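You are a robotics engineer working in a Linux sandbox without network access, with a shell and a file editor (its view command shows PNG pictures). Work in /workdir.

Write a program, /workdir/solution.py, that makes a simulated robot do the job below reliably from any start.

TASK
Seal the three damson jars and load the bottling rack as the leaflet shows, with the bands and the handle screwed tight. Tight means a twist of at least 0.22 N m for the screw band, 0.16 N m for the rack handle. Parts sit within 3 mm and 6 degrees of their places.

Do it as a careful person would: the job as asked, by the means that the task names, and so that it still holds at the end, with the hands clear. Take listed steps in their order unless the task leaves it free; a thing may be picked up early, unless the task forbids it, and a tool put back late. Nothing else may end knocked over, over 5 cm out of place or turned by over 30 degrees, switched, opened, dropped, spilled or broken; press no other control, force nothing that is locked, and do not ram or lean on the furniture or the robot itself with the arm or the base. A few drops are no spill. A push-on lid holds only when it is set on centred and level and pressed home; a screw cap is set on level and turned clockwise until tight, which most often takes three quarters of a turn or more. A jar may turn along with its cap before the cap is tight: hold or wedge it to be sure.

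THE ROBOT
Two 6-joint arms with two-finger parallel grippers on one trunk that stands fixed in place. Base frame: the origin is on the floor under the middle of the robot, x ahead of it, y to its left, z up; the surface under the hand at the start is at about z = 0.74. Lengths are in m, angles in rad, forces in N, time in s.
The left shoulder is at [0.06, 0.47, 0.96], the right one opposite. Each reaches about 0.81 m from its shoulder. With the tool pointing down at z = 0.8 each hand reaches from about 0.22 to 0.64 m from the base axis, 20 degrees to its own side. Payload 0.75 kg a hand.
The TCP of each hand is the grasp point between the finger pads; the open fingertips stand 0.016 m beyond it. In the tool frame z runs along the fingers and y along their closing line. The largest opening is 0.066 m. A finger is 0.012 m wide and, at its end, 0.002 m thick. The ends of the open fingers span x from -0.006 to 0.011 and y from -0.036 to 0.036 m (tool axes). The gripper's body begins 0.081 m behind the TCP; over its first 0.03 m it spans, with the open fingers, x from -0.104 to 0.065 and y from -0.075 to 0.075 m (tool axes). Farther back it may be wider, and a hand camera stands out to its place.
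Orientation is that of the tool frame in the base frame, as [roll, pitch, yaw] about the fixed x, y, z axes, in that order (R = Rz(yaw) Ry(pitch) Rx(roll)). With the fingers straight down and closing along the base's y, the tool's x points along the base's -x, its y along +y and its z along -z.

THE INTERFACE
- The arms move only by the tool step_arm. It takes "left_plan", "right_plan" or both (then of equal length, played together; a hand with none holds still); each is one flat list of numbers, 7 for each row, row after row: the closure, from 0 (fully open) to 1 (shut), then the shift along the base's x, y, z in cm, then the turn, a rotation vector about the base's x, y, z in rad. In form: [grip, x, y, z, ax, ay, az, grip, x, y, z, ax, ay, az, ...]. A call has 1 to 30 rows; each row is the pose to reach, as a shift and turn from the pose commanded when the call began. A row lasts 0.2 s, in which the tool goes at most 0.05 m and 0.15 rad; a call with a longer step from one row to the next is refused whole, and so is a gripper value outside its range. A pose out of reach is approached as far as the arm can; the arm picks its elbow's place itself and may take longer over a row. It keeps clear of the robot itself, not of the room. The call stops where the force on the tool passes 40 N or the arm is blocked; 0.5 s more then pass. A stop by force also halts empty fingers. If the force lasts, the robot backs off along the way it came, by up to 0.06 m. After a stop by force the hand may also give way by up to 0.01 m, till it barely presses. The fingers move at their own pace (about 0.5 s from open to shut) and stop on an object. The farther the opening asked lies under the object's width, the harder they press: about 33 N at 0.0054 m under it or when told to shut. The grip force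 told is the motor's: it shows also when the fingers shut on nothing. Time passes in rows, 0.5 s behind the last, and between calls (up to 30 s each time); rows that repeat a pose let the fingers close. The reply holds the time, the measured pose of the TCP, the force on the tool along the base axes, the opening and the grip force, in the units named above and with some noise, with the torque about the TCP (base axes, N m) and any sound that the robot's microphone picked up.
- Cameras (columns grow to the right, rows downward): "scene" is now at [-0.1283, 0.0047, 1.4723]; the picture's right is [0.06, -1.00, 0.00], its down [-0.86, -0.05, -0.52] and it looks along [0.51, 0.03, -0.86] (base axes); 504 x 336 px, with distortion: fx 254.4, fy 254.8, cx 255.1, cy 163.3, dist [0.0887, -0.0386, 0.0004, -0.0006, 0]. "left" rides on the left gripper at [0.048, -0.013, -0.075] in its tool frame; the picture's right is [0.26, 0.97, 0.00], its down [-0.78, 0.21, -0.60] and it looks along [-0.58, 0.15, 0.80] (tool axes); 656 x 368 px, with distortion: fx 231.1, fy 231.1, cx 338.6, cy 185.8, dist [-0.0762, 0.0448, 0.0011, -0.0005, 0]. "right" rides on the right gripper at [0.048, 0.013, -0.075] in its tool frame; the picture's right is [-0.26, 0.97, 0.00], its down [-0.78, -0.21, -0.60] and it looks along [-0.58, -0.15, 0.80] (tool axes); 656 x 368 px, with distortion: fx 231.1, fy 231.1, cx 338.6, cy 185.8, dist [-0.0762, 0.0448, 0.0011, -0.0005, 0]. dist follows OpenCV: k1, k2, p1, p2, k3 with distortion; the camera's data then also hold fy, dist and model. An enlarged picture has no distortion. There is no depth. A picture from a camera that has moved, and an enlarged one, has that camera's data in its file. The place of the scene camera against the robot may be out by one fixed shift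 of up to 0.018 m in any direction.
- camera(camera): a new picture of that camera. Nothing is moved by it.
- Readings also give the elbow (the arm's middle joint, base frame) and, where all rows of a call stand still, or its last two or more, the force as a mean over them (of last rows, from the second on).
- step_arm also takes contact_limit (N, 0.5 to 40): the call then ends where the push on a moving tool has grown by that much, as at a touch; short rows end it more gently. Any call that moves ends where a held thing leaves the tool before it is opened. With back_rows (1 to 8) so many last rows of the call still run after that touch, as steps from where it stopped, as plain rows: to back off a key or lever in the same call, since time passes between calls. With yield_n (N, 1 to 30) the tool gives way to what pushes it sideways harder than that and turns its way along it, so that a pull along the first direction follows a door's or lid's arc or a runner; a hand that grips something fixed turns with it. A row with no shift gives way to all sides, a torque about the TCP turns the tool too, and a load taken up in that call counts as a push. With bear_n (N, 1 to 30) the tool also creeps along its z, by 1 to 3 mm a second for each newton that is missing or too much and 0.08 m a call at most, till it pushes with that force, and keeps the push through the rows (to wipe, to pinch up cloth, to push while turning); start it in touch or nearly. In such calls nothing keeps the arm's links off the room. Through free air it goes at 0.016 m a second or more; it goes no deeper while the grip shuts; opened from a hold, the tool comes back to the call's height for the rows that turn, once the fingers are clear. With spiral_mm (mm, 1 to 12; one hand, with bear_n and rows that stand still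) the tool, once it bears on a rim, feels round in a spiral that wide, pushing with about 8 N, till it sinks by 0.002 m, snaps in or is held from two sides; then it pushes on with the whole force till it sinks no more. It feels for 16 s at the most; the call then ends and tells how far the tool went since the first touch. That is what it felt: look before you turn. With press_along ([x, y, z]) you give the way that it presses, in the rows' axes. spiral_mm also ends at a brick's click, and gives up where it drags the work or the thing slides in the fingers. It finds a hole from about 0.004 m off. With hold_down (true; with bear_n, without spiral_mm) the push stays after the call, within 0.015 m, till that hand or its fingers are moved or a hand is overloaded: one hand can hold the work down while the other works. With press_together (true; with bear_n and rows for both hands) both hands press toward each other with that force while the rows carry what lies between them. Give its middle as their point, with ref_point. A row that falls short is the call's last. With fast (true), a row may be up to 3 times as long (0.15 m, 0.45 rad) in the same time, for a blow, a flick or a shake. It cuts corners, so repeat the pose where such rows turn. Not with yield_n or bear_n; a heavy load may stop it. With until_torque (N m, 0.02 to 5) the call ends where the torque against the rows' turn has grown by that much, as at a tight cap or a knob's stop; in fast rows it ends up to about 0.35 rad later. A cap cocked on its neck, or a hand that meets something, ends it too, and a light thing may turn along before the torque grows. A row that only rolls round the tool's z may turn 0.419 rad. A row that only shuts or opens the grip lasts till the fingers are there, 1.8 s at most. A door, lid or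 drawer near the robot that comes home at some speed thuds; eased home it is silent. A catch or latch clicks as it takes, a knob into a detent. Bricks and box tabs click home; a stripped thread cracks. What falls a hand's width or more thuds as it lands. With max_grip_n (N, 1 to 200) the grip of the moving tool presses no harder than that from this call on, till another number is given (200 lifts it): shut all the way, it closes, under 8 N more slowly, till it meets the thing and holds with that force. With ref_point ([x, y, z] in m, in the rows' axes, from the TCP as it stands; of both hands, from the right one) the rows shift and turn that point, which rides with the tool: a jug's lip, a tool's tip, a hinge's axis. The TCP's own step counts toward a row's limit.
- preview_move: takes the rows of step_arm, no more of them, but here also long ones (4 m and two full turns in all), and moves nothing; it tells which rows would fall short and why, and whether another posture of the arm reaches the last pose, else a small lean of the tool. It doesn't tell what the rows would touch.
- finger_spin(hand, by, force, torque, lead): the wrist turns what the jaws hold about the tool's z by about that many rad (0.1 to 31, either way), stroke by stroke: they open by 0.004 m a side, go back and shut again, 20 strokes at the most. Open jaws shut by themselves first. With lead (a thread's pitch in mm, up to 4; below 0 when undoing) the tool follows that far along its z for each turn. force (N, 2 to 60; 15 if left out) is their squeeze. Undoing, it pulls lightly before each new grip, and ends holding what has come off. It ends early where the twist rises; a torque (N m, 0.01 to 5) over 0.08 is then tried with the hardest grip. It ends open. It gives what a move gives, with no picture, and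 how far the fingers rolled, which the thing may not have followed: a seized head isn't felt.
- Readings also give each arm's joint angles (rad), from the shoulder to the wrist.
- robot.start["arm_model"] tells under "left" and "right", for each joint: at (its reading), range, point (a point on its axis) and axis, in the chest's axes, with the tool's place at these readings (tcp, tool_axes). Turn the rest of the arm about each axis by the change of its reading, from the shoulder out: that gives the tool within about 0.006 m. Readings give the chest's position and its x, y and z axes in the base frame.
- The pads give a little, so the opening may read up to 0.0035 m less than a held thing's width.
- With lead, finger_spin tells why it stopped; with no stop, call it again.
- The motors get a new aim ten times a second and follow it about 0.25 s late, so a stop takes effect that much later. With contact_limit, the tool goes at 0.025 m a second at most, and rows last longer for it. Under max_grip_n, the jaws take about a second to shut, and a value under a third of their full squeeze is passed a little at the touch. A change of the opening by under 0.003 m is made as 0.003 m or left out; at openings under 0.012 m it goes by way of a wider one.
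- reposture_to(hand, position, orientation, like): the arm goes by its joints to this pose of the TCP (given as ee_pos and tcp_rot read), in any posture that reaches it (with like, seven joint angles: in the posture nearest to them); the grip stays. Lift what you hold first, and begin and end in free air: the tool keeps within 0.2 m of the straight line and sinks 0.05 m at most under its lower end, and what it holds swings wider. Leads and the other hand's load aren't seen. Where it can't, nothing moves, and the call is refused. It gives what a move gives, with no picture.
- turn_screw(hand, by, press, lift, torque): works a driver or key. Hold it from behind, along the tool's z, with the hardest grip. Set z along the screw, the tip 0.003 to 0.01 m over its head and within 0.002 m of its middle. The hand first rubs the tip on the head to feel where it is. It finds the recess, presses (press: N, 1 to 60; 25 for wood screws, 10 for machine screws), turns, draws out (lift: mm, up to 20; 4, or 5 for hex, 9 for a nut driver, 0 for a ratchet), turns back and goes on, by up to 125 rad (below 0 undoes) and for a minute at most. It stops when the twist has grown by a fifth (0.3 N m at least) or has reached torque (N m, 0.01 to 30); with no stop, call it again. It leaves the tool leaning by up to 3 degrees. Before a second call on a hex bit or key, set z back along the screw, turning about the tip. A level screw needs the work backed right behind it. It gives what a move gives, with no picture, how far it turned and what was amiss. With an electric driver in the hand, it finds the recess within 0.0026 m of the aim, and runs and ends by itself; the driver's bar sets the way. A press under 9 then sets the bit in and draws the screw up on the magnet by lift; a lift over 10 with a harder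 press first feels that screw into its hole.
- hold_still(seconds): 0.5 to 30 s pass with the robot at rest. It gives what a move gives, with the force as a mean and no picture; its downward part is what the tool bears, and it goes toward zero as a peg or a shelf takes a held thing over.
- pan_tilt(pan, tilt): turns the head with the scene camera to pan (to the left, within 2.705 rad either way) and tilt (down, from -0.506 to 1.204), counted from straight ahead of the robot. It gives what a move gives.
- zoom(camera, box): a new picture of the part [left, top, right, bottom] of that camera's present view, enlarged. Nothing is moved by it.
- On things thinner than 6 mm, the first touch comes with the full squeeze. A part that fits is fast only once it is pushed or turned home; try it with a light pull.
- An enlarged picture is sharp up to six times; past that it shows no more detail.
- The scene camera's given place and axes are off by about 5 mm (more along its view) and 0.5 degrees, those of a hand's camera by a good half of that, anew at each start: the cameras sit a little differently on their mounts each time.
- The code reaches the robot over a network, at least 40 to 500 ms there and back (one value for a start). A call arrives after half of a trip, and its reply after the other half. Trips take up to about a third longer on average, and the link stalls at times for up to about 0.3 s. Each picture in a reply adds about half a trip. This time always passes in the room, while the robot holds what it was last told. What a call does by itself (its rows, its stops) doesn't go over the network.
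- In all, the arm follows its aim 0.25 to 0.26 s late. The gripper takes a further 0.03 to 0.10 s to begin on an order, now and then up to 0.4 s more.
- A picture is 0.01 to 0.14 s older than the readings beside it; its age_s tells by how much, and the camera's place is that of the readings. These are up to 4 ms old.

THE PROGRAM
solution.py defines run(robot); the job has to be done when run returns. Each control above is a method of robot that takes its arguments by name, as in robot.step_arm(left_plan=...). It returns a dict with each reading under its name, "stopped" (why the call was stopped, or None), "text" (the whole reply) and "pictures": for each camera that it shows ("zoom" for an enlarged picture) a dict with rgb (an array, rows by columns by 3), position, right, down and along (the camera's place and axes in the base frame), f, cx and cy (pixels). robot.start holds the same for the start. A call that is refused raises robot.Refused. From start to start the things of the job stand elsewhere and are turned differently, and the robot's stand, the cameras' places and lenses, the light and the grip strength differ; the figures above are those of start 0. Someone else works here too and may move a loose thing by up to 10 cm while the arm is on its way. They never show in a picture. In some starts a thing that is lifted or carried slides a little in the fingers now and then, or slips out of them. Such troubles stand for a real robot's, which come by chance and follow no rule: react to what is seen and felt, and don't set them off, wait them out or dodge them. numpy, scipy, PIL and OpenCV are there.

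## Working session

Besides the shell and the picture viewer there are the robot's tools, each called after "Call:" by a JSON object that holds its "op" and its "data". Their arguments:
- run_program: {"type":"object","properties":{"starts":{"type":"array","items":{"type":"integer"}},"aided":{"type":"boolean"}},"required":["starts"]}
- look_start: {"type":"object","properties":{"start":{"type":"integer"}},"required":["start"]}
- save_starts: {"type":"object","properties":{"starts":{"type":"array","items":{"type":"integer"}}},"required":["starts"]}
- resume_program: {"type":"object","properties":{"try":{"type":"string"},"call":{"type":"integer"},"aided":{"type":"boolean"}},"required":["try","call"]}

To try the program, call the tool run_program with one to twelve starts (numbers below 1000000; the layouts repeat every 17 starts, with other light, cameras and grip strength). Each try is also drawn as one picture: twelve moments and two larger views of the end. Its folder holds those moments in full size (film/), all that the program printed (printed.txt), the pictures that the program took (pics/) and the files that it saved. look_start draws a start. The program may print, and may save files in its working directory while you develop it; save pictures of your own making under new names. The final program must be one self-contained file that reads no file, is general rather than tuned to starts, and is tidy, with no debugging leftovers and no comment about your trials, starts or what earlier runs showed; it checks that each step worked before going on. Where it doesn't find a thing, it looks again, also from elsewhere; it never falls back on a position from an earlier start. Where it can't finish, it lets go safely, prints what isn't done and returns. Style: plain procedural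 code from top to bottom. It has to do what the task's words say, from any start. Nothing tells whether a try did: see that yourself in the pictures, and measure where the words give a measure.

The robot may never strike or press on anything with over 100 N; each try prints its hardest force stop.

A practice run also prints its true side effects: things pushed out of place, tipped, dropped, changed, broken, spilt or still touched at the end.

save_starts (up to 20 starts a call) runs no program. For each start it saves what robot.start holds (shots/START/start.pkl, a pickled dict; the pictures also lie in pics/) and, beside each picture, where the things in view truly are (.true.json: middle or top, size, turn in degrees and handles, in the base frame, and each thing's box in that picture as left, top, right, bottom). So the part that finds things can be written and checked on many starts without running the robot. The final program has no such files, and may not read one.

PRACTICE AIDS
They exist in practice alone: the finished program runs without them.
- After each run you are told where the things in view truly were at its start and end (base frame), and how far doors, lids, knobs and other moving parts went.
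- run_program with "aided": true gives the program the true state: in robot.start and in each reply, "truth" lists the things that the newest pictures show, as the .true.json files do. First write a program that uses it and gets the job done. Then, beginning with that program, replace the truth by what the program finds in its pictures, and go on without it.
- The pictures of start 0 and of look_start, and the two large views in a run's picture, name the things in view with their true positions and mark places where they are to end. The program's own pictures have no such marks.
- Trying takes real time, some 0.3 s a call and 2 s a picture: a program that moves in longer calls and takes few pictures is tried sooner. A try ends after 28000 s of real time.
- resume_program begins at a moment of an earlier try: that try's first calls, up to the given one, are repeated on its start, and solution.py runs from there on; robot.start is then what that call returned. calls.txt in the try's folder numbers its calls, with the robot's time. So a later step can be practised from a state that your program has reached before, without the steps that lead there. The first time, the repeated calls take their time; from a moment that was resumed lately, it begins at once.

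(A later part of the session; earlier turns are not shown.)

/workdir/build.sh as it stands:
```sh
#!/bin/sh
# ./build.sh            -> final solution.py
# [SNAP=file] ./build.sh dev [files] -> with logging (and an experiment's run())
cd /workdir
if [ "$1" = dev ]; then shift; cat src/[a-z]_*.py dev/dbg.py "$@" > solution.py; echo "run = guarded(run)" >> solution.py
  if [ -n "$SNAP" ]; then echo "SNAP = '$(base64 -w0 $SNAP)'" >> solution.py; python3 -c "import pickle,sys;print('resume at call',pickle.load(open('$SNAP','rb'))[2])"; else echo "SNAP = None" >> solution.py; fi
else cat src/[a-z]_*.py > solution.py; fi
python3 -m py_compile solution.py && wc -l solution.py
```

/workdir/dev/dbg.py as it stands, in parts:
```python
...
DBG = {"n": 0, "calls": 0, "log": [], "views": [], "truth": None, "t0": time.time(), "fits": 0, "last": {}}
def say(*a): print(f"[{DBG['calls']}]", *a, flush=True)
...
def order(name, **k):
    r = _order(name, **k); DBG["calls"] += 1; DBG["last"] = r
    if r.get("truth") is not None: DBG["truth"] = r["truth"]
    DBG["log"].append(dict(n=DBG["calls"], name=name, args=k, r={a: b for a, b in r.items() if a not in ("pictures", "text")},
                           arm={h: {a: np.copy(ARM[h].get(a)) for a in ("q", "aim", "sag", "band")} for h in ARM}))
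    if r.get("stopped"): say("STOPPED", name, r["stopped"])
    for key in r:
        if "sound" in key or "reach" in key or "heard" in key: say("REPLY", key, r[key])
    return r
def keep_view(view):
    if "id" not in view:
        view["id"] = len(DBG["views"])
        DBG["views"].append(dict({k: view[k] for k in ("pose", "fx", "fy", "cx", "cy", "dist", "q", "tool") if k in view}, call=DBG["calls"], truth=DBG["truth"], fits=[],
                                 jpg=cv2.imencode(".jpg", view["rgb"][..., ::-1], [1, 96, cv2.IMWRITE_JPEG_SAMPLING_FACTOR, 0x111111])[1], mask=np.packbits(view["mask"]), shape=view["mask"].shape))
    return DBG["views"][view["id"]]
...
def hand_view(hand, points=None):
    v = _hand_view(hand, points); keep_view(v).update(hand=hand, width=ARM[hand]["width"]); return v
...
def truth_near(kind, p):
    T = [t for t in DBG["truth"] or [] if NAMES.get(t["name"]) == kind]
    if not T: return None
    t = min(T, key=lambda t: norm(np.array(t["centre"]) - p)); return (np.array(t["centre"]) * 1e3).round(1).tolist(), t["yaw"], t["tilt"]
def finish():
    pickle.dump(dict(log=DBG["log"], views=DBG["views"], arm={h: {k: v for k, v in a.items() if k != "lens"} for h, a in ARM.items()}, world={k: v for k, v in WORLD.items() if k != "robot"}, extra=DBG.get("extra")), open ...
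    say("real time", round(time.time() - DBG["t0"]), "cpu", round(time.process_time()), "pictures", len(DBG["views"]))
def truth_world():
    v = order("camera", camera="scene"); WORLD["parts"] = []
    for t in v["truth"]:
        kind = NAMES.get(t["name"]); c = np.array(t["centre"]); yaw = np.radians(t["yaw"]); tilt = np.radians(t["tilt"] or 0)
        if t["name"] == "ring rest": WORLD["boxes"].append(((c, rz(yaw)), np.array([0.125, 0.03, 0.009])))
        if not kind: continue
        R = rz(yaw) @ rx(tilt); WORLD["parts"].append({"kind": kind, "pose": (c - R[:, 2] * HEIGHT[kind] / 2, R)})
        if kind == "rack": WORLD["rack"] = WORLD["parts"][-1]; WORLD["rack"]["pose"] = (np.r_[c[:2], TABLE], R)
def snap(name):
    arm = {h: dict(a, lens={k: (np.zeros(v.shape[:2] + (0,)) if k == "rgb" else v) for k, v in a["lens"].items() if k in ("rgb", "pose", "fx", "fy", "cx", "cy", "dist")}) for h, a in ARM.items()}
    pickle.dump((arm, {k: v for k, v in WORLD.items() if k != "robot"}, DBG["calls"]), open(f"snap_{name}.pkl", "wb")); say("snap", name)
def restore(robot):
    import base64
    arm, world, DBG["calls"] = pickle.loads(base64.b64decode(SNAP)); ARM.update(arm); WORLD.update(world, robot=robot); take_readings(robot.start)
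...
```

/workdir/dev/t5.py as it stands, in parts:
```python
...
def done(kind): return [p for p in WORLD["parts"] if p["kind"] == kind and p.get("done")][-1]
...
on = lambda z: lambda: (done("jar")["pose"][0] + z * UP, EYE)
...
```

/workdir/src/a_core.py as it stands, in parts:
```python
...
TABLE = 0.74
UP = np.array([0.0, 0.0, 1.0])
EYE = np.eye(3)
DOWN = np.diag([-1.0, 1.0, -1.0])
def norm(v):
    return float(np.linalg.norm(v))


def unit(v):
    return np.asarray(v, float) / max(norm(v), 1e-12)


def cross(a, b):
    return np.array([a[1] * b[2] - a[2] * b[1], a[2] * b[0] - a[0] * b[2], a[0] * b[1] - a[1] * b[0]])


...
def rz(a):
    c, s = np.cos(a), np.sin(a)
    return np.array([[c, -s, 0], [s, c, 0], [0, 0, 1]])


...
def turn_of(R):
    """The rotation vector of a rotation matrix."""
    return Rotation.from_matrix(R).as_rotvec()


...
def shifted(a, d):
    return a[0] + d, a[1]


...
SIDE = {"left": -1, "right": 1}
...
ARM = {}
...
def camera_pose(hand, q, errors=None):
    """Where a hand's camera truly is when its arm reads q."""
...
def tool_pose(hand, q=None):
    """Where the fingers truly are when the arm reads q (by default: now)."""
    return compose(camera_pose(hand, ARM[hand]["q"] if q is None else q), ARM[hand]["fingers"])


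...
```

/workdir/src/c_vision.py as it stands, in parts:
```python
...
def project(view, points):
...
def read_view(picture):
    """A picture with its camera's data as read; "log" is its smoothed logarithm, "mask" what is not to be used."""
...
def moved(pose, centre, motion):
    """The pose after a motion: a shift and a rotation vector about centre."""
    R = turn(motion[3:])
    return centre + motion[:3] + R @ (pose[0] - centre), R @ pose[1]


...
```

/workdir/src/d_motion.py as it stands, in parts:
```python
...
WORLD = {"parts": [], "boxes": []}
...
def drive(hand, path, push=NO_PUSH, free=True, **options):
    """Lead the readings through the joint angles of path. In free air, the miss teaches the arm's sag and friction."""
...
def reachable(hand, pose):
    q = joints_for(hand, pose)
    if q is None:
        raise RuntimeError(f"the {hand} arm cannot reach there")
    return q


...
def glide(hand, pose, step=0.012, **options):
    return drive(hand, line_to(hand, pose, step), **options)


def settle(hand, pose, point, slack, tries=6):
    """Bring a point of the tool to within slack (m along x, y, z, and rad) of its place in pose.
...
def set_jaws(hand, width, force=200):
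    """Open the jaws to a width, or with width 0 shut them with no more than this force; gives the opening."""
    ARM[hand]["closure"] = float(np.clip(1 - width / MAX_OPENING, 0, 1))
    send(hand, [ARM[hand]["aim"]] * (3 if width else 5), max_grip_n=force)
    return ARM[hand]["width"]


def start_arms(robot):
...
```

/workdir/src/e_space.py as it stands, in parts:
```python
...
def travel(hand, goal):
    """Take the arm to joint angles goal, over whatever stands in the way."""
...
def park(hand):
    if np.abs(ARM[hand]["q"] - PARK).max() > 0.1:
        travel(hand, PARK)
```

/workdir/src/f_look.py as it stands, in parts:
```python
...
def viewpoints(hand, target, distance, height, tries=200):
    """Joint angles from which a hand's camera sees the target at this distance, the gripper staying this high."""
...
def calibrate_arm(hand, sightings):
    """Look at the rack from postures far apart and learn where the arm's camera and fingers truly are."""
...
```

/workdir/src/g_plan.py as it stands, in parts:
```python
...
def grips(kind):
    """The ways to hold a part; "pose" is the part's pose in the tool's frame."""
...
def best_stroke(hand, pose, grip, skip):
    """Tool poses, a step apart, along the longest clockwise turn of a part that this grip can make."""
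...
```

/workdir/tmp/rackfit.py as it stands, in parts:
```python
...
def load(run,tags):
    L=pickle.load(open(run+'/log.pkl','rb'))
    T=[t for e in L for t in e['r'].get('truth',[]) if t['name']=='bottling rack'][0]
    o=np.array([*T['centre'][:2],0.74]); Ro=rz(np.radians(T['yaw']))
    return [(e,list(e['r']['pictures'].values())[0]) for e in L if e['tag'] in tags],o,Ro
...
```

Call:
{"op": "resume_program", "data": {"try": "016_start42", "call": 137, "aided": true}}

```text
start 42: the program ran to its end; ended at 483 s after 73 calls; force stops 0; side effects: none; picture: runs/017_start42/film.png
truly, at the start (base frame, m): bottling rack middle [0.373, -0.029, 0.757], turned -96.0 degrees; damson jar middle [0.578, 0.202, 0.786], turned 71.0 degrees; rubber ring middle [0.509, -0.22, 0.759], turned -90.0 degrees; glass lid middle [0.386, -0.336, 0.745], turned 178.0 degrees; damson jar middle [0.371, 0.208, 0.786], turned -15.0 degrees; rubber ring middle [0.509, -0.305, 0.759], turned -90.0 degrees; glass lid middle [0.284, -0.206, 0.745], turned -162.0 degrees; damson jar middle [0.644, 0.058, 0.786], turned 86.0 degrees; rubber ring middle [0.51, -0.39, 0.759], turned -90.0 degrees; glass lid middle [0.705, -0.368, 0.745], turned -108.0 degrees; bottling thermometer middle [0.382, -0.315, 0.758], turned 20.0 degrees; screw band middle [0.337, 0.332, 0.751], turned 166.0 degrees; screw band middle [0.516, 0.328, 0.751], turned -114.0 degrees; screw band middle [0.48, 0.23, 0.751], turned -50.0 degrees; rack handle middle [0.535, 0.087, 0.756], turned -109.0 degrees; ring rest middle [0.509, -0.305, 0.749], turned -90.0 degrees
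truly, at the end (base frame, m): bottling rack middle [0.373, -0.029, 0.757], turned -96.0 degrees; damson jar middle [0.578, 0.202, 0.786], turned 71.0 degrees; rubber ring middle [0.333, -0.082, 0.829], turned 71.0 degrees; glass lid middle [0.386, -0.336, 0.745], turned 178.0 degrees; damson jar middle [0.333, -0.083, 0.79], turned 114.0 degrees; rubber ring middle [0.509, -0.305, 0.759], turned -90.0 degrees; glass lid middle [0.333, -0.083, 0.836], turned 41.0 degrees; damson jar middle [0.644, 0.058, 0.786], turned 86.0 degrees; rubber ring middle [0.51, -0.39, 0.759], turned -90.0 degrees; glass lid middle [0.705, -0.368, 0.745], turned -108.0 degrees; bottling thermometer middle [0.382, -0.315, 0.758], turned 20.0 degrees; screw band middle [0.337, 0.332, 0.751], turned 166.0 degrees; screw band middle [0.516, 0.328, 0.751], turned -114.0 degrees; screw band middle [0.333, -0.083, 0.831], turned -22.0 degrees; rack handle middle [0.535, 0.087, 0.756], turned -109.0 degrees; ring rest middle [0.509, -0.305, 0.749], turned -90.0 degrees
3.0 -57.0 jar -82.0 rack -96.0
[161] 0 44 off [-0.3 -0.5 -4.5] lag [-0.3  1.6  1.3] M 0.0 band 833.0 -87.0 jar -84.0 rack -96.0
[167]   fit v1 band good 0.80 n 250 motion [-0.9  0.4 -3.8  7.1 -0.7 -0. ] at [337.2 -80.9 831.7]
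[173] 1 4 off [-0.1 -0.5  0.3] lag [-3.1  0.2  4.8] M 0.02 band 833.0 -117.0 jar -92.0 rack -96.0
[174] 1 8 off [-0.  -1.5 -0.1] lag [-2.2  1.2  1.1] M -0.02 band 832.0 -147.0 jar -94.0 rack -96.0
[175] 1 12 off [ 0.  -1.3 -0.4] lag [-4.3  2.2 -0.5] M 0.02 band 832.0 -177.0 jar -94.0 rack -96.0
[176] 1 16 off [-0.2 -1.7 -0.7] lag [-0.6  2.2 -0.9] M 0.04 band 832.0 153.0 jar -95.0 rack -96.0
[177] 1 20 off [-0.1 -1.1 -0.7] lag [-1.   2.3  0.9] M 0.03 band 832.0 123.0 jar -103.0 rack -96.0
[178] 1 24 off [-0.4 -0.3 -1. ] lag [3.3 0.5 5.6] M 0.11 band 832.0 93.0 jar -133.0 rack -96.0
[179] 1 28 off [ 0.4 -1.9 -0.9] lag [ 3.1 -1.4 -1.8] M 0.01 band 831.0 63.0 jar -162.0 rack -96.0
[180] 1 32 off [ 0.4 -1.5 -0.8] lag [ 3.4 -3.9  1.5] M 0.08 band 832.0 33.0 jar 168.0 rack -96.0
[181] 1 36 off [ 0.3 -1.2 -0.9] lag [ 1.7 -0.2  3. ] M 0.01 band 832.0 3.0 jar 138.0 rack -96.0
[182] 1 40 off [ 0.4 -1.6 -0.8] lag [ 0.7 -3.3  4.6] M 0.02 band 832.0 -27.0 jar 108.0 rack -96.0
[183] 1 44 off [-0.  -1.2 -0.9] lag [ 0.3 -2.1  4.4] M 0.08 band 832.0 -57.0 jar 79.0 rack -96.0
[189]   fit v2 band good 0.90 n 200 motion [-0.3  1.2 -1.4  6.3  0.1 -0.1] at [336.9 -79.6 830.3]
[197] 2 4 off [-0.6 -0.6  0.1] lag [-3.3  1.2  6.8] M 0.04 band 831.0 -83.0 jar 52.0 rack -96.0
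[198] 2 8 off [-0.6 -1.4 -0. ] lag [0.4 2.3 2.1] M 0.0 band 832.0 -113.0 jar 22.0 rack -96.0
[199] 2 12 off [-0.  -1.9 -0.2] lag [-4.9 -2.1  7.6] M 0.09 band 831.0 -143.0 jar -7.0 rack -96.0
[200] 2 16 off [ 0.2 -1.6 -0. ] lag [-0.3 -0.8  5.2] M 0.04 band 832.0 -173.0 jar -37.0 rack -96.0
[201] 2 20 off [ 0.8 -1.6 -0.2] lag [ 0.9 -0.9  3. ] M 0.04 band 831.0 157.0 jar -67.0 rack -96.0
[202] 2 24 off [ 0.2 -1.5 -0.5] lag [ 3.9 -0.3  6.6] M 0.04 band 831.0 127.0 jar -97.0 rack -96.0
[203] 2 28 off [ 0.7 -1.3 -0.6] lag [ 3.1 -1.3 -0.8] M 0.0 band 831.0 97.0 jar -127.0 rack -96.0
[204] 2 32 off [ 0.5 -2.3 -0.7] lag [-0.1 -4.6  3.5] M 0.04 band 831.0 67.0 jar -156.0 rack -96.0
[205] 2 36 off [-0.2 -1.  -0.7] lag [1.2 2.  4.9] M 0.06 band 831.0 38.0 jar 174.0 rack -96.0
[206] 2 40 off [ 0.1 -1.9 -0.9] lag [ 0.5 -1.3  6.6] M 0.09 band 831.0 8.0 jar 144.0 rack -96.0
[207] 2 44 off [-0.6 -2.  -1. ] lag [-2.2 -3.1  3.4] M 0.03 band 831.0 -22.0 jar 114.0 rack -96.0
[210] real time 506 cpu 3 pictures 3
```

```bash
cd /workdir
python3 - <<'E'
import pickle
a,w,c=pickle.load(open('runs/016_start42/snap_bandon.pkl','rb')); L=pickle.load(open('runs/017_start42/log.pkl','rb'))
pickle.dump(({h:dict(L['arm'][h],lens=a[h]['lens']) for h in a},L['world'],210),open('runs/017_start42/snap_end.pkl','wb'))
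s=open('dev/dbg.py').read()
s=s.replace('def finish():\n','def finish():\n    if "lens" in ARM.get("left", {}): snap("end")\n')
open('dev/dbg.py','w').write(s)
E
cat > dev/t7.py <<'E'
def run(robot):
    restore(robot); hand, tool, seat = WORLD["x"]; jar = done("jar"); band = min((p for p in WORLD["parts"] if p["kind"] == "band"), key=lambda p: norm(p["pose"][0] - seat[0])); skip = [band, jar, done("ring"), done("lid")]
    hand = "right"; grip = grips("band")[0]; tools = best_stroke(hand, band["pose"], grip, skip)
    travel(hand, reachable(hand, shifted(tools[0], 0.03 * UP)))
    settle(hand, shifted(tools[0], 0.02 * UP), grip["pad"], [.001, .001, .003, .02], 3); glide(hand, tools[0], 0.005); settle(hand, tools[0], grip["pad"], [.001, .001, .001, .01], 3); set_jaws(hand, 0)
    WORLD["y"] = tools; snap("grip"); i = 0
    for P in (15, 15, 15, 22, 22, 22, 22, 28, 28, 28, 28, 34, 34, 34, 34, 34):
        z = tool_pose(hand)[0][2] - tools[0][0][2]; i += 2
        r = drive(hand, [reachable(hand, shifted(t, z * UP)) for t in tools[i - 1:i + 1]], push=np.r_[0, 0, -P, 0, 0, 0], free=False); now = tool_pose(hand); y = lambda k: truth_near(k, seat[0])
        say(P, "off", (now[0] - tools[i][0]) * 1e3, "lag", turn_of(now[1] @ tools[i][1].T) * 1e3, "M", r[hand + "_wrist_torque"][2], "F", r[hand + "_wrist_force"], "band", y("band")[0][2], y("band")[1], "jar", y("jar")[1], "rack", y("rack")[1])
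E
SNAP=runs/017_start42/snap_end.pkl ./build.sh dev dev/t5.py dev/t7.py
```

```text
resume at call 210
1295 solution.py
```

Call:
{"op": "resume_program", "data": {"try": "017_start42", "call": 210, "aided": true}}

```text
start 42: the program ran to its end; ended at 535 s after 23 calls; force stops 0; side effects: damson jar2 is still touched; jar band3 is still touched; picture: runs/018_start42/film.png
truly, at the start (base frame, m): bottling rack middle [0.373, -0.029, 0.757], turned -96.0 degrees; damson jar middle [0.578, 0.202, 0.786], turned 71.0 degrees; rubber ring middle [0.509, -0.22, 0.759], turned -90.0 degrees; glass lid middle [0.386, -0.336, 0.745], turned 178.0 degrees; damson jar middle [0.371, 0.208, 0.786], turned -15.0 degrees; rubber ring middle [0.509, -0.305, 0.759], turned -90.0 degrees; glass lid middle [0.284, -0.206, 0.745], turned -162.0 degrees; damson jar middle [0.644, 0.058, 0.786], turned 86.0 degrees; rubber ring middle [0.51, -0.39, 0.759], turned -90.0 degrees; glass lid middle [0.705, -0.368, 0.745], turned -108.0 degrees; bottling thermometer middle [0.382, -0.315, 0.758], turned 20.0 degrees; screw band middle [0.337, 0.332, 0.751], turned 166.0 degrees; screw band middle [0.516, 0.328, 0.751], turned -114.0 degrees; screw band middle [0.48, 0.23, 0.751], turned -50.0 degrees; rack handle middle [0.535, 0.087, 0.756], turned -109.0 degrees; ring rest middle [0.509, -0.305, 0.749], turned -90.0 degrees
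truly, at the end (base frame, m): bottling rack middle [0.373, -0.029, 0.757], turned -96.0 degrees; damson jar middle [0.578, 0.202, 0.786], turned 71.0 degrees; glass lid middle [0.386, -0.336, 0.745], turned 178.0 degrees; damson jar middle [0.334, -0.084, 0.79], turned -121.0 degrees; rubber ring middle [0.509, -0.305, 0.759], turned -90.0 degrees; glass lid middle [0.334, -0.085, 0.836], turned 165.0 degrees; damson jar middle [0.644, 0.058, 0.786], turned 86.0 degrees; rubber ring middle [0.51, -0.39, 0.759], turned -90.0 degrees; glass lid middle [0.705, -0.368, 0.745], turned -108.0 degrees; bottling thermometer middle [0.382, -0.315, 0.758], turned 20.0 degrees; screw band middle [0.337, 0.332, 0.751], turned 166.0 degrees; screw band middle [0.516, 0.328, 0.751], turned -114.0 degrees; screw band middle [0.334, -0.084, 0.832], turned 102.0 degrees; rack handle middle [0.535, 0.087, 0.756], turned -109.0 degrees; ring rest middle [0.509, -0.305, 0.749], turned -90.0 degrees; peg block middle [0.585, -0.25, 0.775], turned -90.0 degrees
[217] snap grip
[218] 15 off [ 1.3 -1.6 -1.4] lag [-0.9 -1.7  6.9] M 0.1 F [2.5, 1.8, 12.1] band 831.0 -36.0 jar 100.0 rack -96.0
[219] 15 off [ 0.9 -1.7 -1.4] lag [ 1.  -0.3  2.7] M 0.08 F [3.5, 4.7, 15.6] band 831.0 -51.0 jar 85.0 rack -96.0
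[220] 15 off [ 1.5 -1.5 -1.6] lag [-2.5 -0.5  5.5] M 0.01 F [3.3, 4.0, 14.4] band 831.0 -66.0 jar 71.0 rack -96.0
[221] 22 off [ 1.2 -1.8 -2. ] lag [-0.9 -0.7 12.2] M 0.19 F [-0.4, -1.9, 16.8] band 831.0 -80.0 jar 57.0 rack -96.0
[222] 22 off [ 0.6 -1.2 -2.7] lag [2.5 0.7 8.8] M 0.08 F [4.0, 5.0, 19.1] band 831.0 -95.0 jar 42.0 rack -96.0
[223] 22 off [ 1.  -1.2 -3. ] lag [-1.9 -6.3 15.7] M 0.18 F [0.5, -0.6, 19.2] band 831.0 -109.0 jar 28.0 rack -96.0
[224] 22 off [ 0.5 -1.4 -3.1] lag [ 0.9 -1.2  8.4] M 0.13 F [1.2, 0.5, 16.9] band 831.0 -124.0 jar 13.0 rack -96.0
[225] 28 off [  0.4  -3.9 -14.6] lag [-11.8   4.9  -1.9] M 0.0 F [5.2, 6.3, 11.9] band 831.0 -139.0 jar -2.0 rack -96.0
[226] 28 off [ -0.   -2.4 -14.7] lag [-3.1  3.9 10. ] M 0.19 F [3.5, 5.2, 26.4] band 831.0 -153.0 jar -16.0 rack -96.0
[227] 28 off [ -0.3  -1.5 -14.8] lag [ 1.8  0.8 13.9] M 0.17 F [4.4, 5.8, 26.7] band 831.0 -168.0 jar -31.0 rack -96.0
[228] 28 off [ -0.9  -1.4 -14.8] lag [-2.8  3.9  9.8] M 0.18 F [3.9, 3.1, 28.2] band 831.0 177.0 jar -46.0 rack -96.0
[229] 34 off [ -0.2  -1.3 -14.8] lag [ 1.7 -1.1 20.7] M 0.25 F [4.6, 6.1, 32.6] band 831.0 162.0 jar -60.0 rack -96.0
[230] 34 off [ -1.5  -3.7 -14.6] lag [ 2.1 -1.  11.5] M 0.12 F [1.9, 0.1, 24.8] band 831.0 147.0 jar -76.0 rack -96.0
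[231] 34 off [ -1.4  -3.4 -14.5] lag [ 3.8 -5.6  8.2] M 0.08 F [0.8, -0.3, 23.9] band 831.0 131.0 jar -91.0 rack -96.0
[232] 34 off [ -1.4  -2.6 -14.5] lag [ 5.9 -7.5 16.8] M 0.27 F [2.6, 4.8, 27.6] band 832.0 117.0 jar -106.0 rack -96.0
[233] 34 off [ -1.4  -2.9 -14.6] lag [ 7.2 -5.9 16.5] M 0.22 F [4.7, 4.7, 23.1] band 832.0 102.0 jar -121.0 rack -96.0
[233] snap end
[233] real time 442 cpu 1 pictures 0
```

```bash
cd /workdir
cat > dev/t7.py <<'E'
def run(robot):
    restore(robot); hand = "right"; tools = WORLD["y"]; seat = WORLD["x"][2]; y = lambda k: truth_near(k, seat[0]); tool = tool_pose(hand)
    band = min((p for p in WORLD["parts"] if p["kind"] == "band"), key=lambda p: norm(p["pose"][0] - seat[0])); pivot = np.r_[band["pose"][0][:2], TABLE + 0.015]
    def go(tilt, spin, P):
        t = moved(tool, pivot, np.r_[0, 0, 0, 0, 0, -np.radians(spin)]); t = moved(t, pivot, np.r_[0, 0, 0.03 * np.sin(np.radians(min(7, abs(tilt)))), np.radians(tilt) * axis])
        r = glide(hand, t, 0.004, push=np.r_[0, 0, -P, 0, 0, 0], free=False); now = tool_pose(hand); lag = turn_of(now[1] @ t[1].T)
        say(tilt, spin, "off", (now[0] - t[0]) * 1e3, "lag z %.0f x %.0f" % (-lag @ t[1][:, 2] * 1e3, lag @ axis * 1e3), "M", r[hand + "_wrist_torque"], "band", y("band")[1], "jar", y("jar")[1:], "rack", y("rack")[0][:2], y("rack")[1:])
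    axis = rz(-0.3) @ tool[1][:, 0]; inward = WORLD["rack"]["pose"][0] - pivot; axis *= np.sign(cross(axis, UP) @ inward); say("lean way", cross(axis, UP), "inward", unit(inward))
    s = 0
    for tilt in (6, 8, 10, 12):
        go(tilt, s, 10)
        for k in range(3): s += 4; go(tilt, s, 10)
    go(0, s - 4, 0)
E
SNAP=runs/018_start42/snap_grip.pkl ./build.sh dev dev/t5.py dev/t7.py
```

```text
resume at call 217
1298 solution.py
```

Call:
{"op": "resume_program", "data": {"try": "018_start42", "call": 217, "aided": true}}

```text
start 42: the program ran to its end; ended at 531 s after 17 calls; force stops 0; side effects: jar band3 is still touched; picture: runs/019_start42/film.png
truly, at the start (base frame, m): bottling rack middle [0.373, -0.029, 0.757], turned -96.0 degrees; damson jar middle [0.578, 0.202, 0.786], turned 71.0 degrees; rubber ring middle [0.509, -0.22, 0.759], turned -90.0 degrees; glass lid middle [0.386, -0.336, 0.745], turned 178.0 degrees; damson jar middle [0.371, 0.208, 0.786], turned -15.0 degrees; rubber ring middle [0.509, -0.305, 0.759], turned -90.0 degrees; glass lid middle [0.284, -0.206, 0.745], turned -162.0 degrees; damson jar middle [0.644, 0.058, 0.786], turned 86.0 degrees; rubber ring middle [0.51, -0.39, 0.759], turned -90.0 degrees; glass lid middle [0.705, -0.368, 0.745], turned -108.0 degrees; bottling thermometer middle [0.382, -0.315, 0.758], turned 20.0 degrees; screw band middle [0.337, 0.332, 0.751], turned 166.0 degrees; screw band middle [0.516, 0.328, 0.751], turned -114.0 degrees; screw band middle [0.48, 0.23, 0.751], turned -50.0 degrees; rack handle middle [0.535, 0.087, 0.756], turned -109.0 degrees; ring rest middle [0.509, -0.305, 0.749], turned -90.0 degrees
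truly, at the end (base frame, m): bottling rack middle [0.373, -0.029, 0.757], turned -96.0 degrees; damson jar middle [0.578, 0.202, 0.786], turned 71.0 degrees; glass lid middle [0.386, -0.336, 0.745], turned 178.0 degrees; damson jar middle [0.334, -0.083, 0.791], turned 78.0 degrees; rubber ring middle [0.509, -0.305, 0.759], turned -90.0 degrees; glass lid middle [0.332, -0.082, 0.836], turned 3.0 degrees; damson jar middle [0.644, 0.058, 0.786], turned 86.0 degrees; rubber ring middle [0.51, -0.39, 0.759], turned -90.0 degrees; glass lid middle [0.705, -0.368, 0.745], turned -108.0 degrees; bottling thermometer middle [0.382, -0.315, 0.758], turned 20.0 degrees; screw band middle [0.337, 0.332, 0.751], turned 166.0 degrees; screw band middle [0.516, 0.328, 0.751], turned -114.0 degrees; screw band middle [0.333, -0.083, 0.832], turned -63.0 degrees; rack handle middle [0.535, 0.087, 0.756], turned -109.0 degrees; ring rest middle [0.509, -0.305, 0.749], turned -90.0 degrees; peg block middle [0.585, -0.25, 0.775], turned -90.0 degrees
[217] lean way [-0.4  0.9  0. ] inward [ 0.6  0.8 -0.2]
[218] 6 0 off [ 0.3 -1.4 -0.8] lag z -6 x -8 M [0.22, -0.07, 0.02] band -22.0 jar (115.0, 5) rack [373.0, -29.0] (-96.0, 0)
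[219] 6 4 off [ 0.  -1.3 -0.8] lag z -1 x -7 M [0.06, -0.04, 0.07] band -25.0 jar (111.0, 5) rack [373.0, -29.0] (-96.0, 0)
[220] 6 8 off [-0.3 -1.1 -0.8] lag z -2 x -5 M [0.05, 0.02, 0.06] band -29.0 jar (107.0, 6) rack [373.0, -29.0] (-96.0, 0)
[221] 6 12 off [ 0.2 -1.3 -0.8] lag z 2 x -3 M [0.01, 0.05, 0.04] band -33.0 jar (103.0, 6) rack [373.0, -29.0] (-96.0, 0)
[222] 8 12 off [ 0.6 -1.6 -0.3] lag z -3 x -9 M [0.02, -0.07, 0.07] band -33.0 jar (103.0, 7) rack [373.0, -29.0] (-96.0, 0)
[223] 8 16 off [ 0.9 -1.5 -0.3] lag z -4 x -8 M [-0.04, 0.04, 0.06] band -37.0 jar (99.0, 8) rack [373.0, -29.0] (-96.0, 0)
[224] 8 20 off [ 1.1 -1.4 -0.2] lag z -0 x -9 M [0.13, -0.01, 0.09] band -41.0 jar (95.0, 8) rack [373.0, -29.0] (-96.0, 0)
[225] 8 24 off [ 1.  -1.3 -0.2] lag z -5 x -6 M [-0.04, -0.03, 0.04] band -45.0 jar (91.0, 8) rack [373.0, -29.0] (-96.0, 0)
[226] 10 24 off [ 1.2 -1.8  0.6] lag z -12 x -12 M [-0.06, 0.05, 0.02] band -46.0 jar (90.0, 9) rack [373.0, -29.0] (-96.0, 0)
[227] 10 28 off [ 0.6 -1.7  0.8] lag z -6 x -11 M [0.01, -0.19, 0.07] band -49.0 jar (87.0, 10) rack [373.0, -29.0] (-96.0, 0)
[228] 10 32 off [ 0.4 -1.5  0.8] lag z 1 x -7 M [-0.17, -0.02, 0.06] band -53.0 jar (83.0, 10) rack [373.0, -29.0] (-96.0, 0)
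[229] 10 36 off [ 0.5 -1.6  0.8] lag z 2 x -8 M [0.07, -0.12, 0.15] band -57.0 jar (79.0, 10) rack [373.0, -29.0] (-96.0, 0)
[230] 12 36 off [ 1.4 -1.9  1.4] lag z -5 x -12 M [-0.07, 0.14, 0.07] band -57.0 jar (79.0, 12) rack [373.0, -29.0] (-96.0, 0)
[231] 12 40 off [ 1.2 -1.8  1.4] lag z 12 x -13 M [0.29, -0.09, 0.35] band -60.0 jar (78.0, 12) rack [373.0, -29.0] (-96.0, 0)
[232] 12 44 off [ 1.3 -1.8  1.1] lag z 18 x -10 M [-0.26, 0.14, 0.32] band -62.0 jar (77.0, 12) rack [373.0, -29.0] (-96.0, 0)
[233] 12 48 off [ 1.2 -1.9  1. ] lag z 29 x -11 M [0.01, 0.0, 0.58] band -65.0 jar (75.0, 11) rack [373.0, -29.0] (-96.0, 0)
[234] 0 44 off [ 0.3 -1.  -0.3] lag z -0 x 2 M [-0.14, 0.02, 0.02] band -63.0 jar (78.0, 1) rack [373.0, -29.0] (-96.0, 0)
[234] snap end
[234] real time 105 cpu 0 pictures 0
```

```bash
cd /workdir
cat tmp/tr.py; cat tmp/top.py; python3 - <<'E'
import json,glob,numpy as np
for s in range(17):
    T={}
    for f in glob.glob(f'shots/{s}/pics/*.true.json')+glob.glob(f'shots/{s+17}/pics/*.true.json'):
        J=json.load(open(f)); J=J if isinstance(J,list) else J.get('things',J)
        for t in J: T[(t['name'],tuple(np.round(t['centre'],2)))]=t
    names=sorted({k[0] for k in T}); 
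    lf=[t for t in T.values() if t['name']=='leaflet']
    ex=[n for n in names if n not in('bottling rack','damson jar','rubber ring','glass lid','screw band','rack handle','bottling thermometer','ring rest','peg block','leaflet')]
    if lf:
        l=lf[0]; c=np.array(l['centre']); a=np.radians(l['yaw']); u=np.array([np.cos(a),np.sin(a),0]); n=np.array([-u[1],u[0],0]); n*=np.sign(n[0])
        P=[(round(-(np.array(t['centre'])-c)@n-l['size'][1]/2,3),round((np.array(t['centre'])-c)@u,2),t['name'].split()[-1]) for t in T.values() if t['name']!='leaflet']
        print(s,l['centre'],l['size'],l['yaw'],[(float(a),float(b),c) for a,b,c in sorted(p for p in P if abs(p[1])<0.3)[:2]],ex)
    else: print(s,'no leaflet',ex)
E
```

```text
import json,sys
for i in map(int,sys.argv[1:]):
    seen={}
    for c in ['scene','left','right']:
        for t in json.load(open(f'shots/{i}/pics/000_{c}.true.json'))['things']:
            seen[(t['name'],tuple(t['centre']))]=t
    print('start',i)
    by={}
    for (n,c),t in sorted(seen.items()):
        by.setdefault(n,[]).append(f"{c[0]:.3f},{c[1]:.3f},{c[2]:.3f}"+(f" y{t['yaw']:.0f}" if n in('bottling rack','rack handle','bottling thermometer','ring rest') else '')+(f" T{t['tilt']}" if t['tilt'] else ''))
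    for n,v in by.items(): print('   ',n,' | '.join(v))
exec(open('/workdir/dev/vis.py').read())
ims=[]
for i in range(17):
    st=pickle.load(open(f'shots/{i}/start.pkl','rb')); v=read_view(st['pictures']['scene'])
    X,Y=np.meshgrid(np.arange(1.0,0.05,-0.004),np.arange(1.0,-0.9,-0.004),indexing='ij')
    im=sample(v['rgb'],project(v,np.stack([X,Y,0*X+TABLE],-1))).copy()
    for x in(.2,.4,.6,.8):
        for y in np.arange(-.8,.9,.2): cv2.circle(im,(int((1-y)/.004),int((1-x)/.004)),1,(255,0,0),-1)
    ims.append(im)
sheet(ims,cols=4,labels=list(range(17)))
0 no leaflet []
1 no leaflet []
2 no leaflet []
3 no leaflet []
4 no leaflet []
5 no leaflet []
6 no leaflet []
7 no leaflet []
8 no leaflet []
9 no leaflet []
10 no leaflet []
11 no leaflet []
12 no leaflet []
13 no leaflet []
14 no leaflet []
15 no leaflet []
16 no leaflet []
```

```bash
cd /workdir && cat >> src/f_look.py <<'E'


def table_grid(step, height=0.0):
    """Points over the part of the table that the arms can work on."""
    x, y = np.meshgrid(np.arange(0.19, 0.77, step), np.arange(-0.6, 0.69, step))
    return np.column_stack([x.ravel(), y.ravel(), np.full(x.size, TABLE + height)])


def joined_view(camera, lens, points, times):
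    """Enlarged pictures of all the points, put together into one; lens is a plain picture from that camera."""
    whole, pixels = np.array(lens["rgb"].shape[1::-1], float), project(lens, points)
    pixels = pixels[((pixels > 0) & (pixels < whole)).all(1)]
    size, low, high = whole / times, pixels.min(0), pixels.max(0)
    counts, tiles = np.ceil((high - low) / (size - 5)).astype(int), []
    for cell in np.ndindex(*counts):
        corner = np.clip((low + high - size) / 2 + (cell - (counts - 1) / 2) * (size - 5), 0, whole - size)
        if ((pixels > corner + 3) & (pixels < corner + size - 3)).all(1).any():
            tiles.append(order("zoom", camera=camera, box=np.r_[corner, corner + size].tolist())["pictures"]["zoom"])
    f = times * lens["fx"]
    spans = [(np.array([[0, 0], tile["rgb"].shape[1::-1]]) - [tile["cx"], tile["cy"]]) * f / tile["f"] for tile in tiles]
    centre = -np.min(spans, axis=(0, 1))
    cols, rows = (np.max(spans, axis=(0, 1)) + centre).astype(int)
    rgb, filled = np.zeros((rows, cols, 3), np.uint8), np.zeros((rows, cols), bool)
    for tile, span in zip(tiles, spans):
        warp = np.column_stack([np.eye(2) * f / tile["f"], span[0] + centre])
        inside = cv2.warpAffine(np.ones(tile["rgb"].shape[:2], np.float32), warp, (cols, rows)) > 0.999
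        rgb[inside] = cv2.warpAffine(np.asarray(tile["rgb"]), warp, (cols, rows))[inside]
        filled |= inside
    view = read_view(dict(tiles[-1], rgb=rgb, f=f, fy=f, cx=centre[0], cy=centre[1]))
    view["mask"] = cv2.dilate(np.uint8(~filled), np.ones((9, 9), np.uint8)) > 0
    return view


def scene_view():
    """The whole table, enlarged, from the head."""
    for hand in SIDE:
        park(hand)
    order("pan_tilt", pan=0.08, tilt=0.9)
    lens = read_view(order("camera", camera="scene")["pictures"]["scene"])
    return joined_view("scene", lens, np.vstack([table_grid(0.02), table_grid(0.02, 0.11)]), 5)
E
python3 - <<'E'
s=open('/workdir/dev/dbg.py').read()
s=s.replace('''    if r.get("truth") is not None: DBG["truth"] = r["truth"]''','''    if r.get("truth") is not None:
        DBG["truth"] = r["truth"]
        for t in r["truth"]: DBG.setdefault("all", {})[t["name"], tuple(np.round(t["centre"], 2))] = t''')
s=s.replace('extra=DBG.get("extra"))','extra=DBG.get("extra"), all=DBG.get("all"))')
s=s.replace('if a not in ("pictures", "text")}','if a not in ("pictures", "text", "truth")}')
open('/workdir/dev/dbg.py','w').write(s)
E
cat > dev/t8.py <<'E'
def run(robot):
    start_arms(robot)
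    v = scene_view(); keep_view(v)["tag"] = "scene"; say("mosaic", v["rgb"].shape)
    keep_view(read_view(order("camera", camera="scene")["pictures"]["scene"]))["tag"] = "wide"
    truth_world(); S = []; WORLD["boxes"].append(((np.array([0.78, 0, 0.9]), EYE), np.array([0.08, 0.8, 0.17])))
    WORLD["rack"]["pose"] = shifted(WORLD["rack"]["pose"], np.array([0.004, -0.004, 0]))
    for h in SIDE: calibrate_arm(h, S)
    for h in SIDE:
        for x in (0.27, 0.44, 0.61):
            target = np.array([x, 0.27 if h == "left" else -0.25, TABLE]); R0 = DOWN
            Q = viewpoints(h, target, 0.33, 0.15, 400)
            q = min(Q, key=lambda q: norm(turn_of(tool_pose(h, q)[1] @ DOWN.T) * [1, 0.6, 1.5]))
            travel(h, q)
            lens = dict(ARM[h]["lens"], pose=camera_pose(h, ARM[h]["q"]))
            for box in ([40, 0, 368, 184], [308, 0, 636, 184]):
                keep = zoom_box; globals()["zoom_box"] = lambda *a: box; v = hand_view(h, target[None]); globals()["zoom_box"] = keep; DBG["views"][-1]["tag"] = "over"
        park(h)
E
./build.sh dev dev/t8.py
```

```text
1268 solution.py
```

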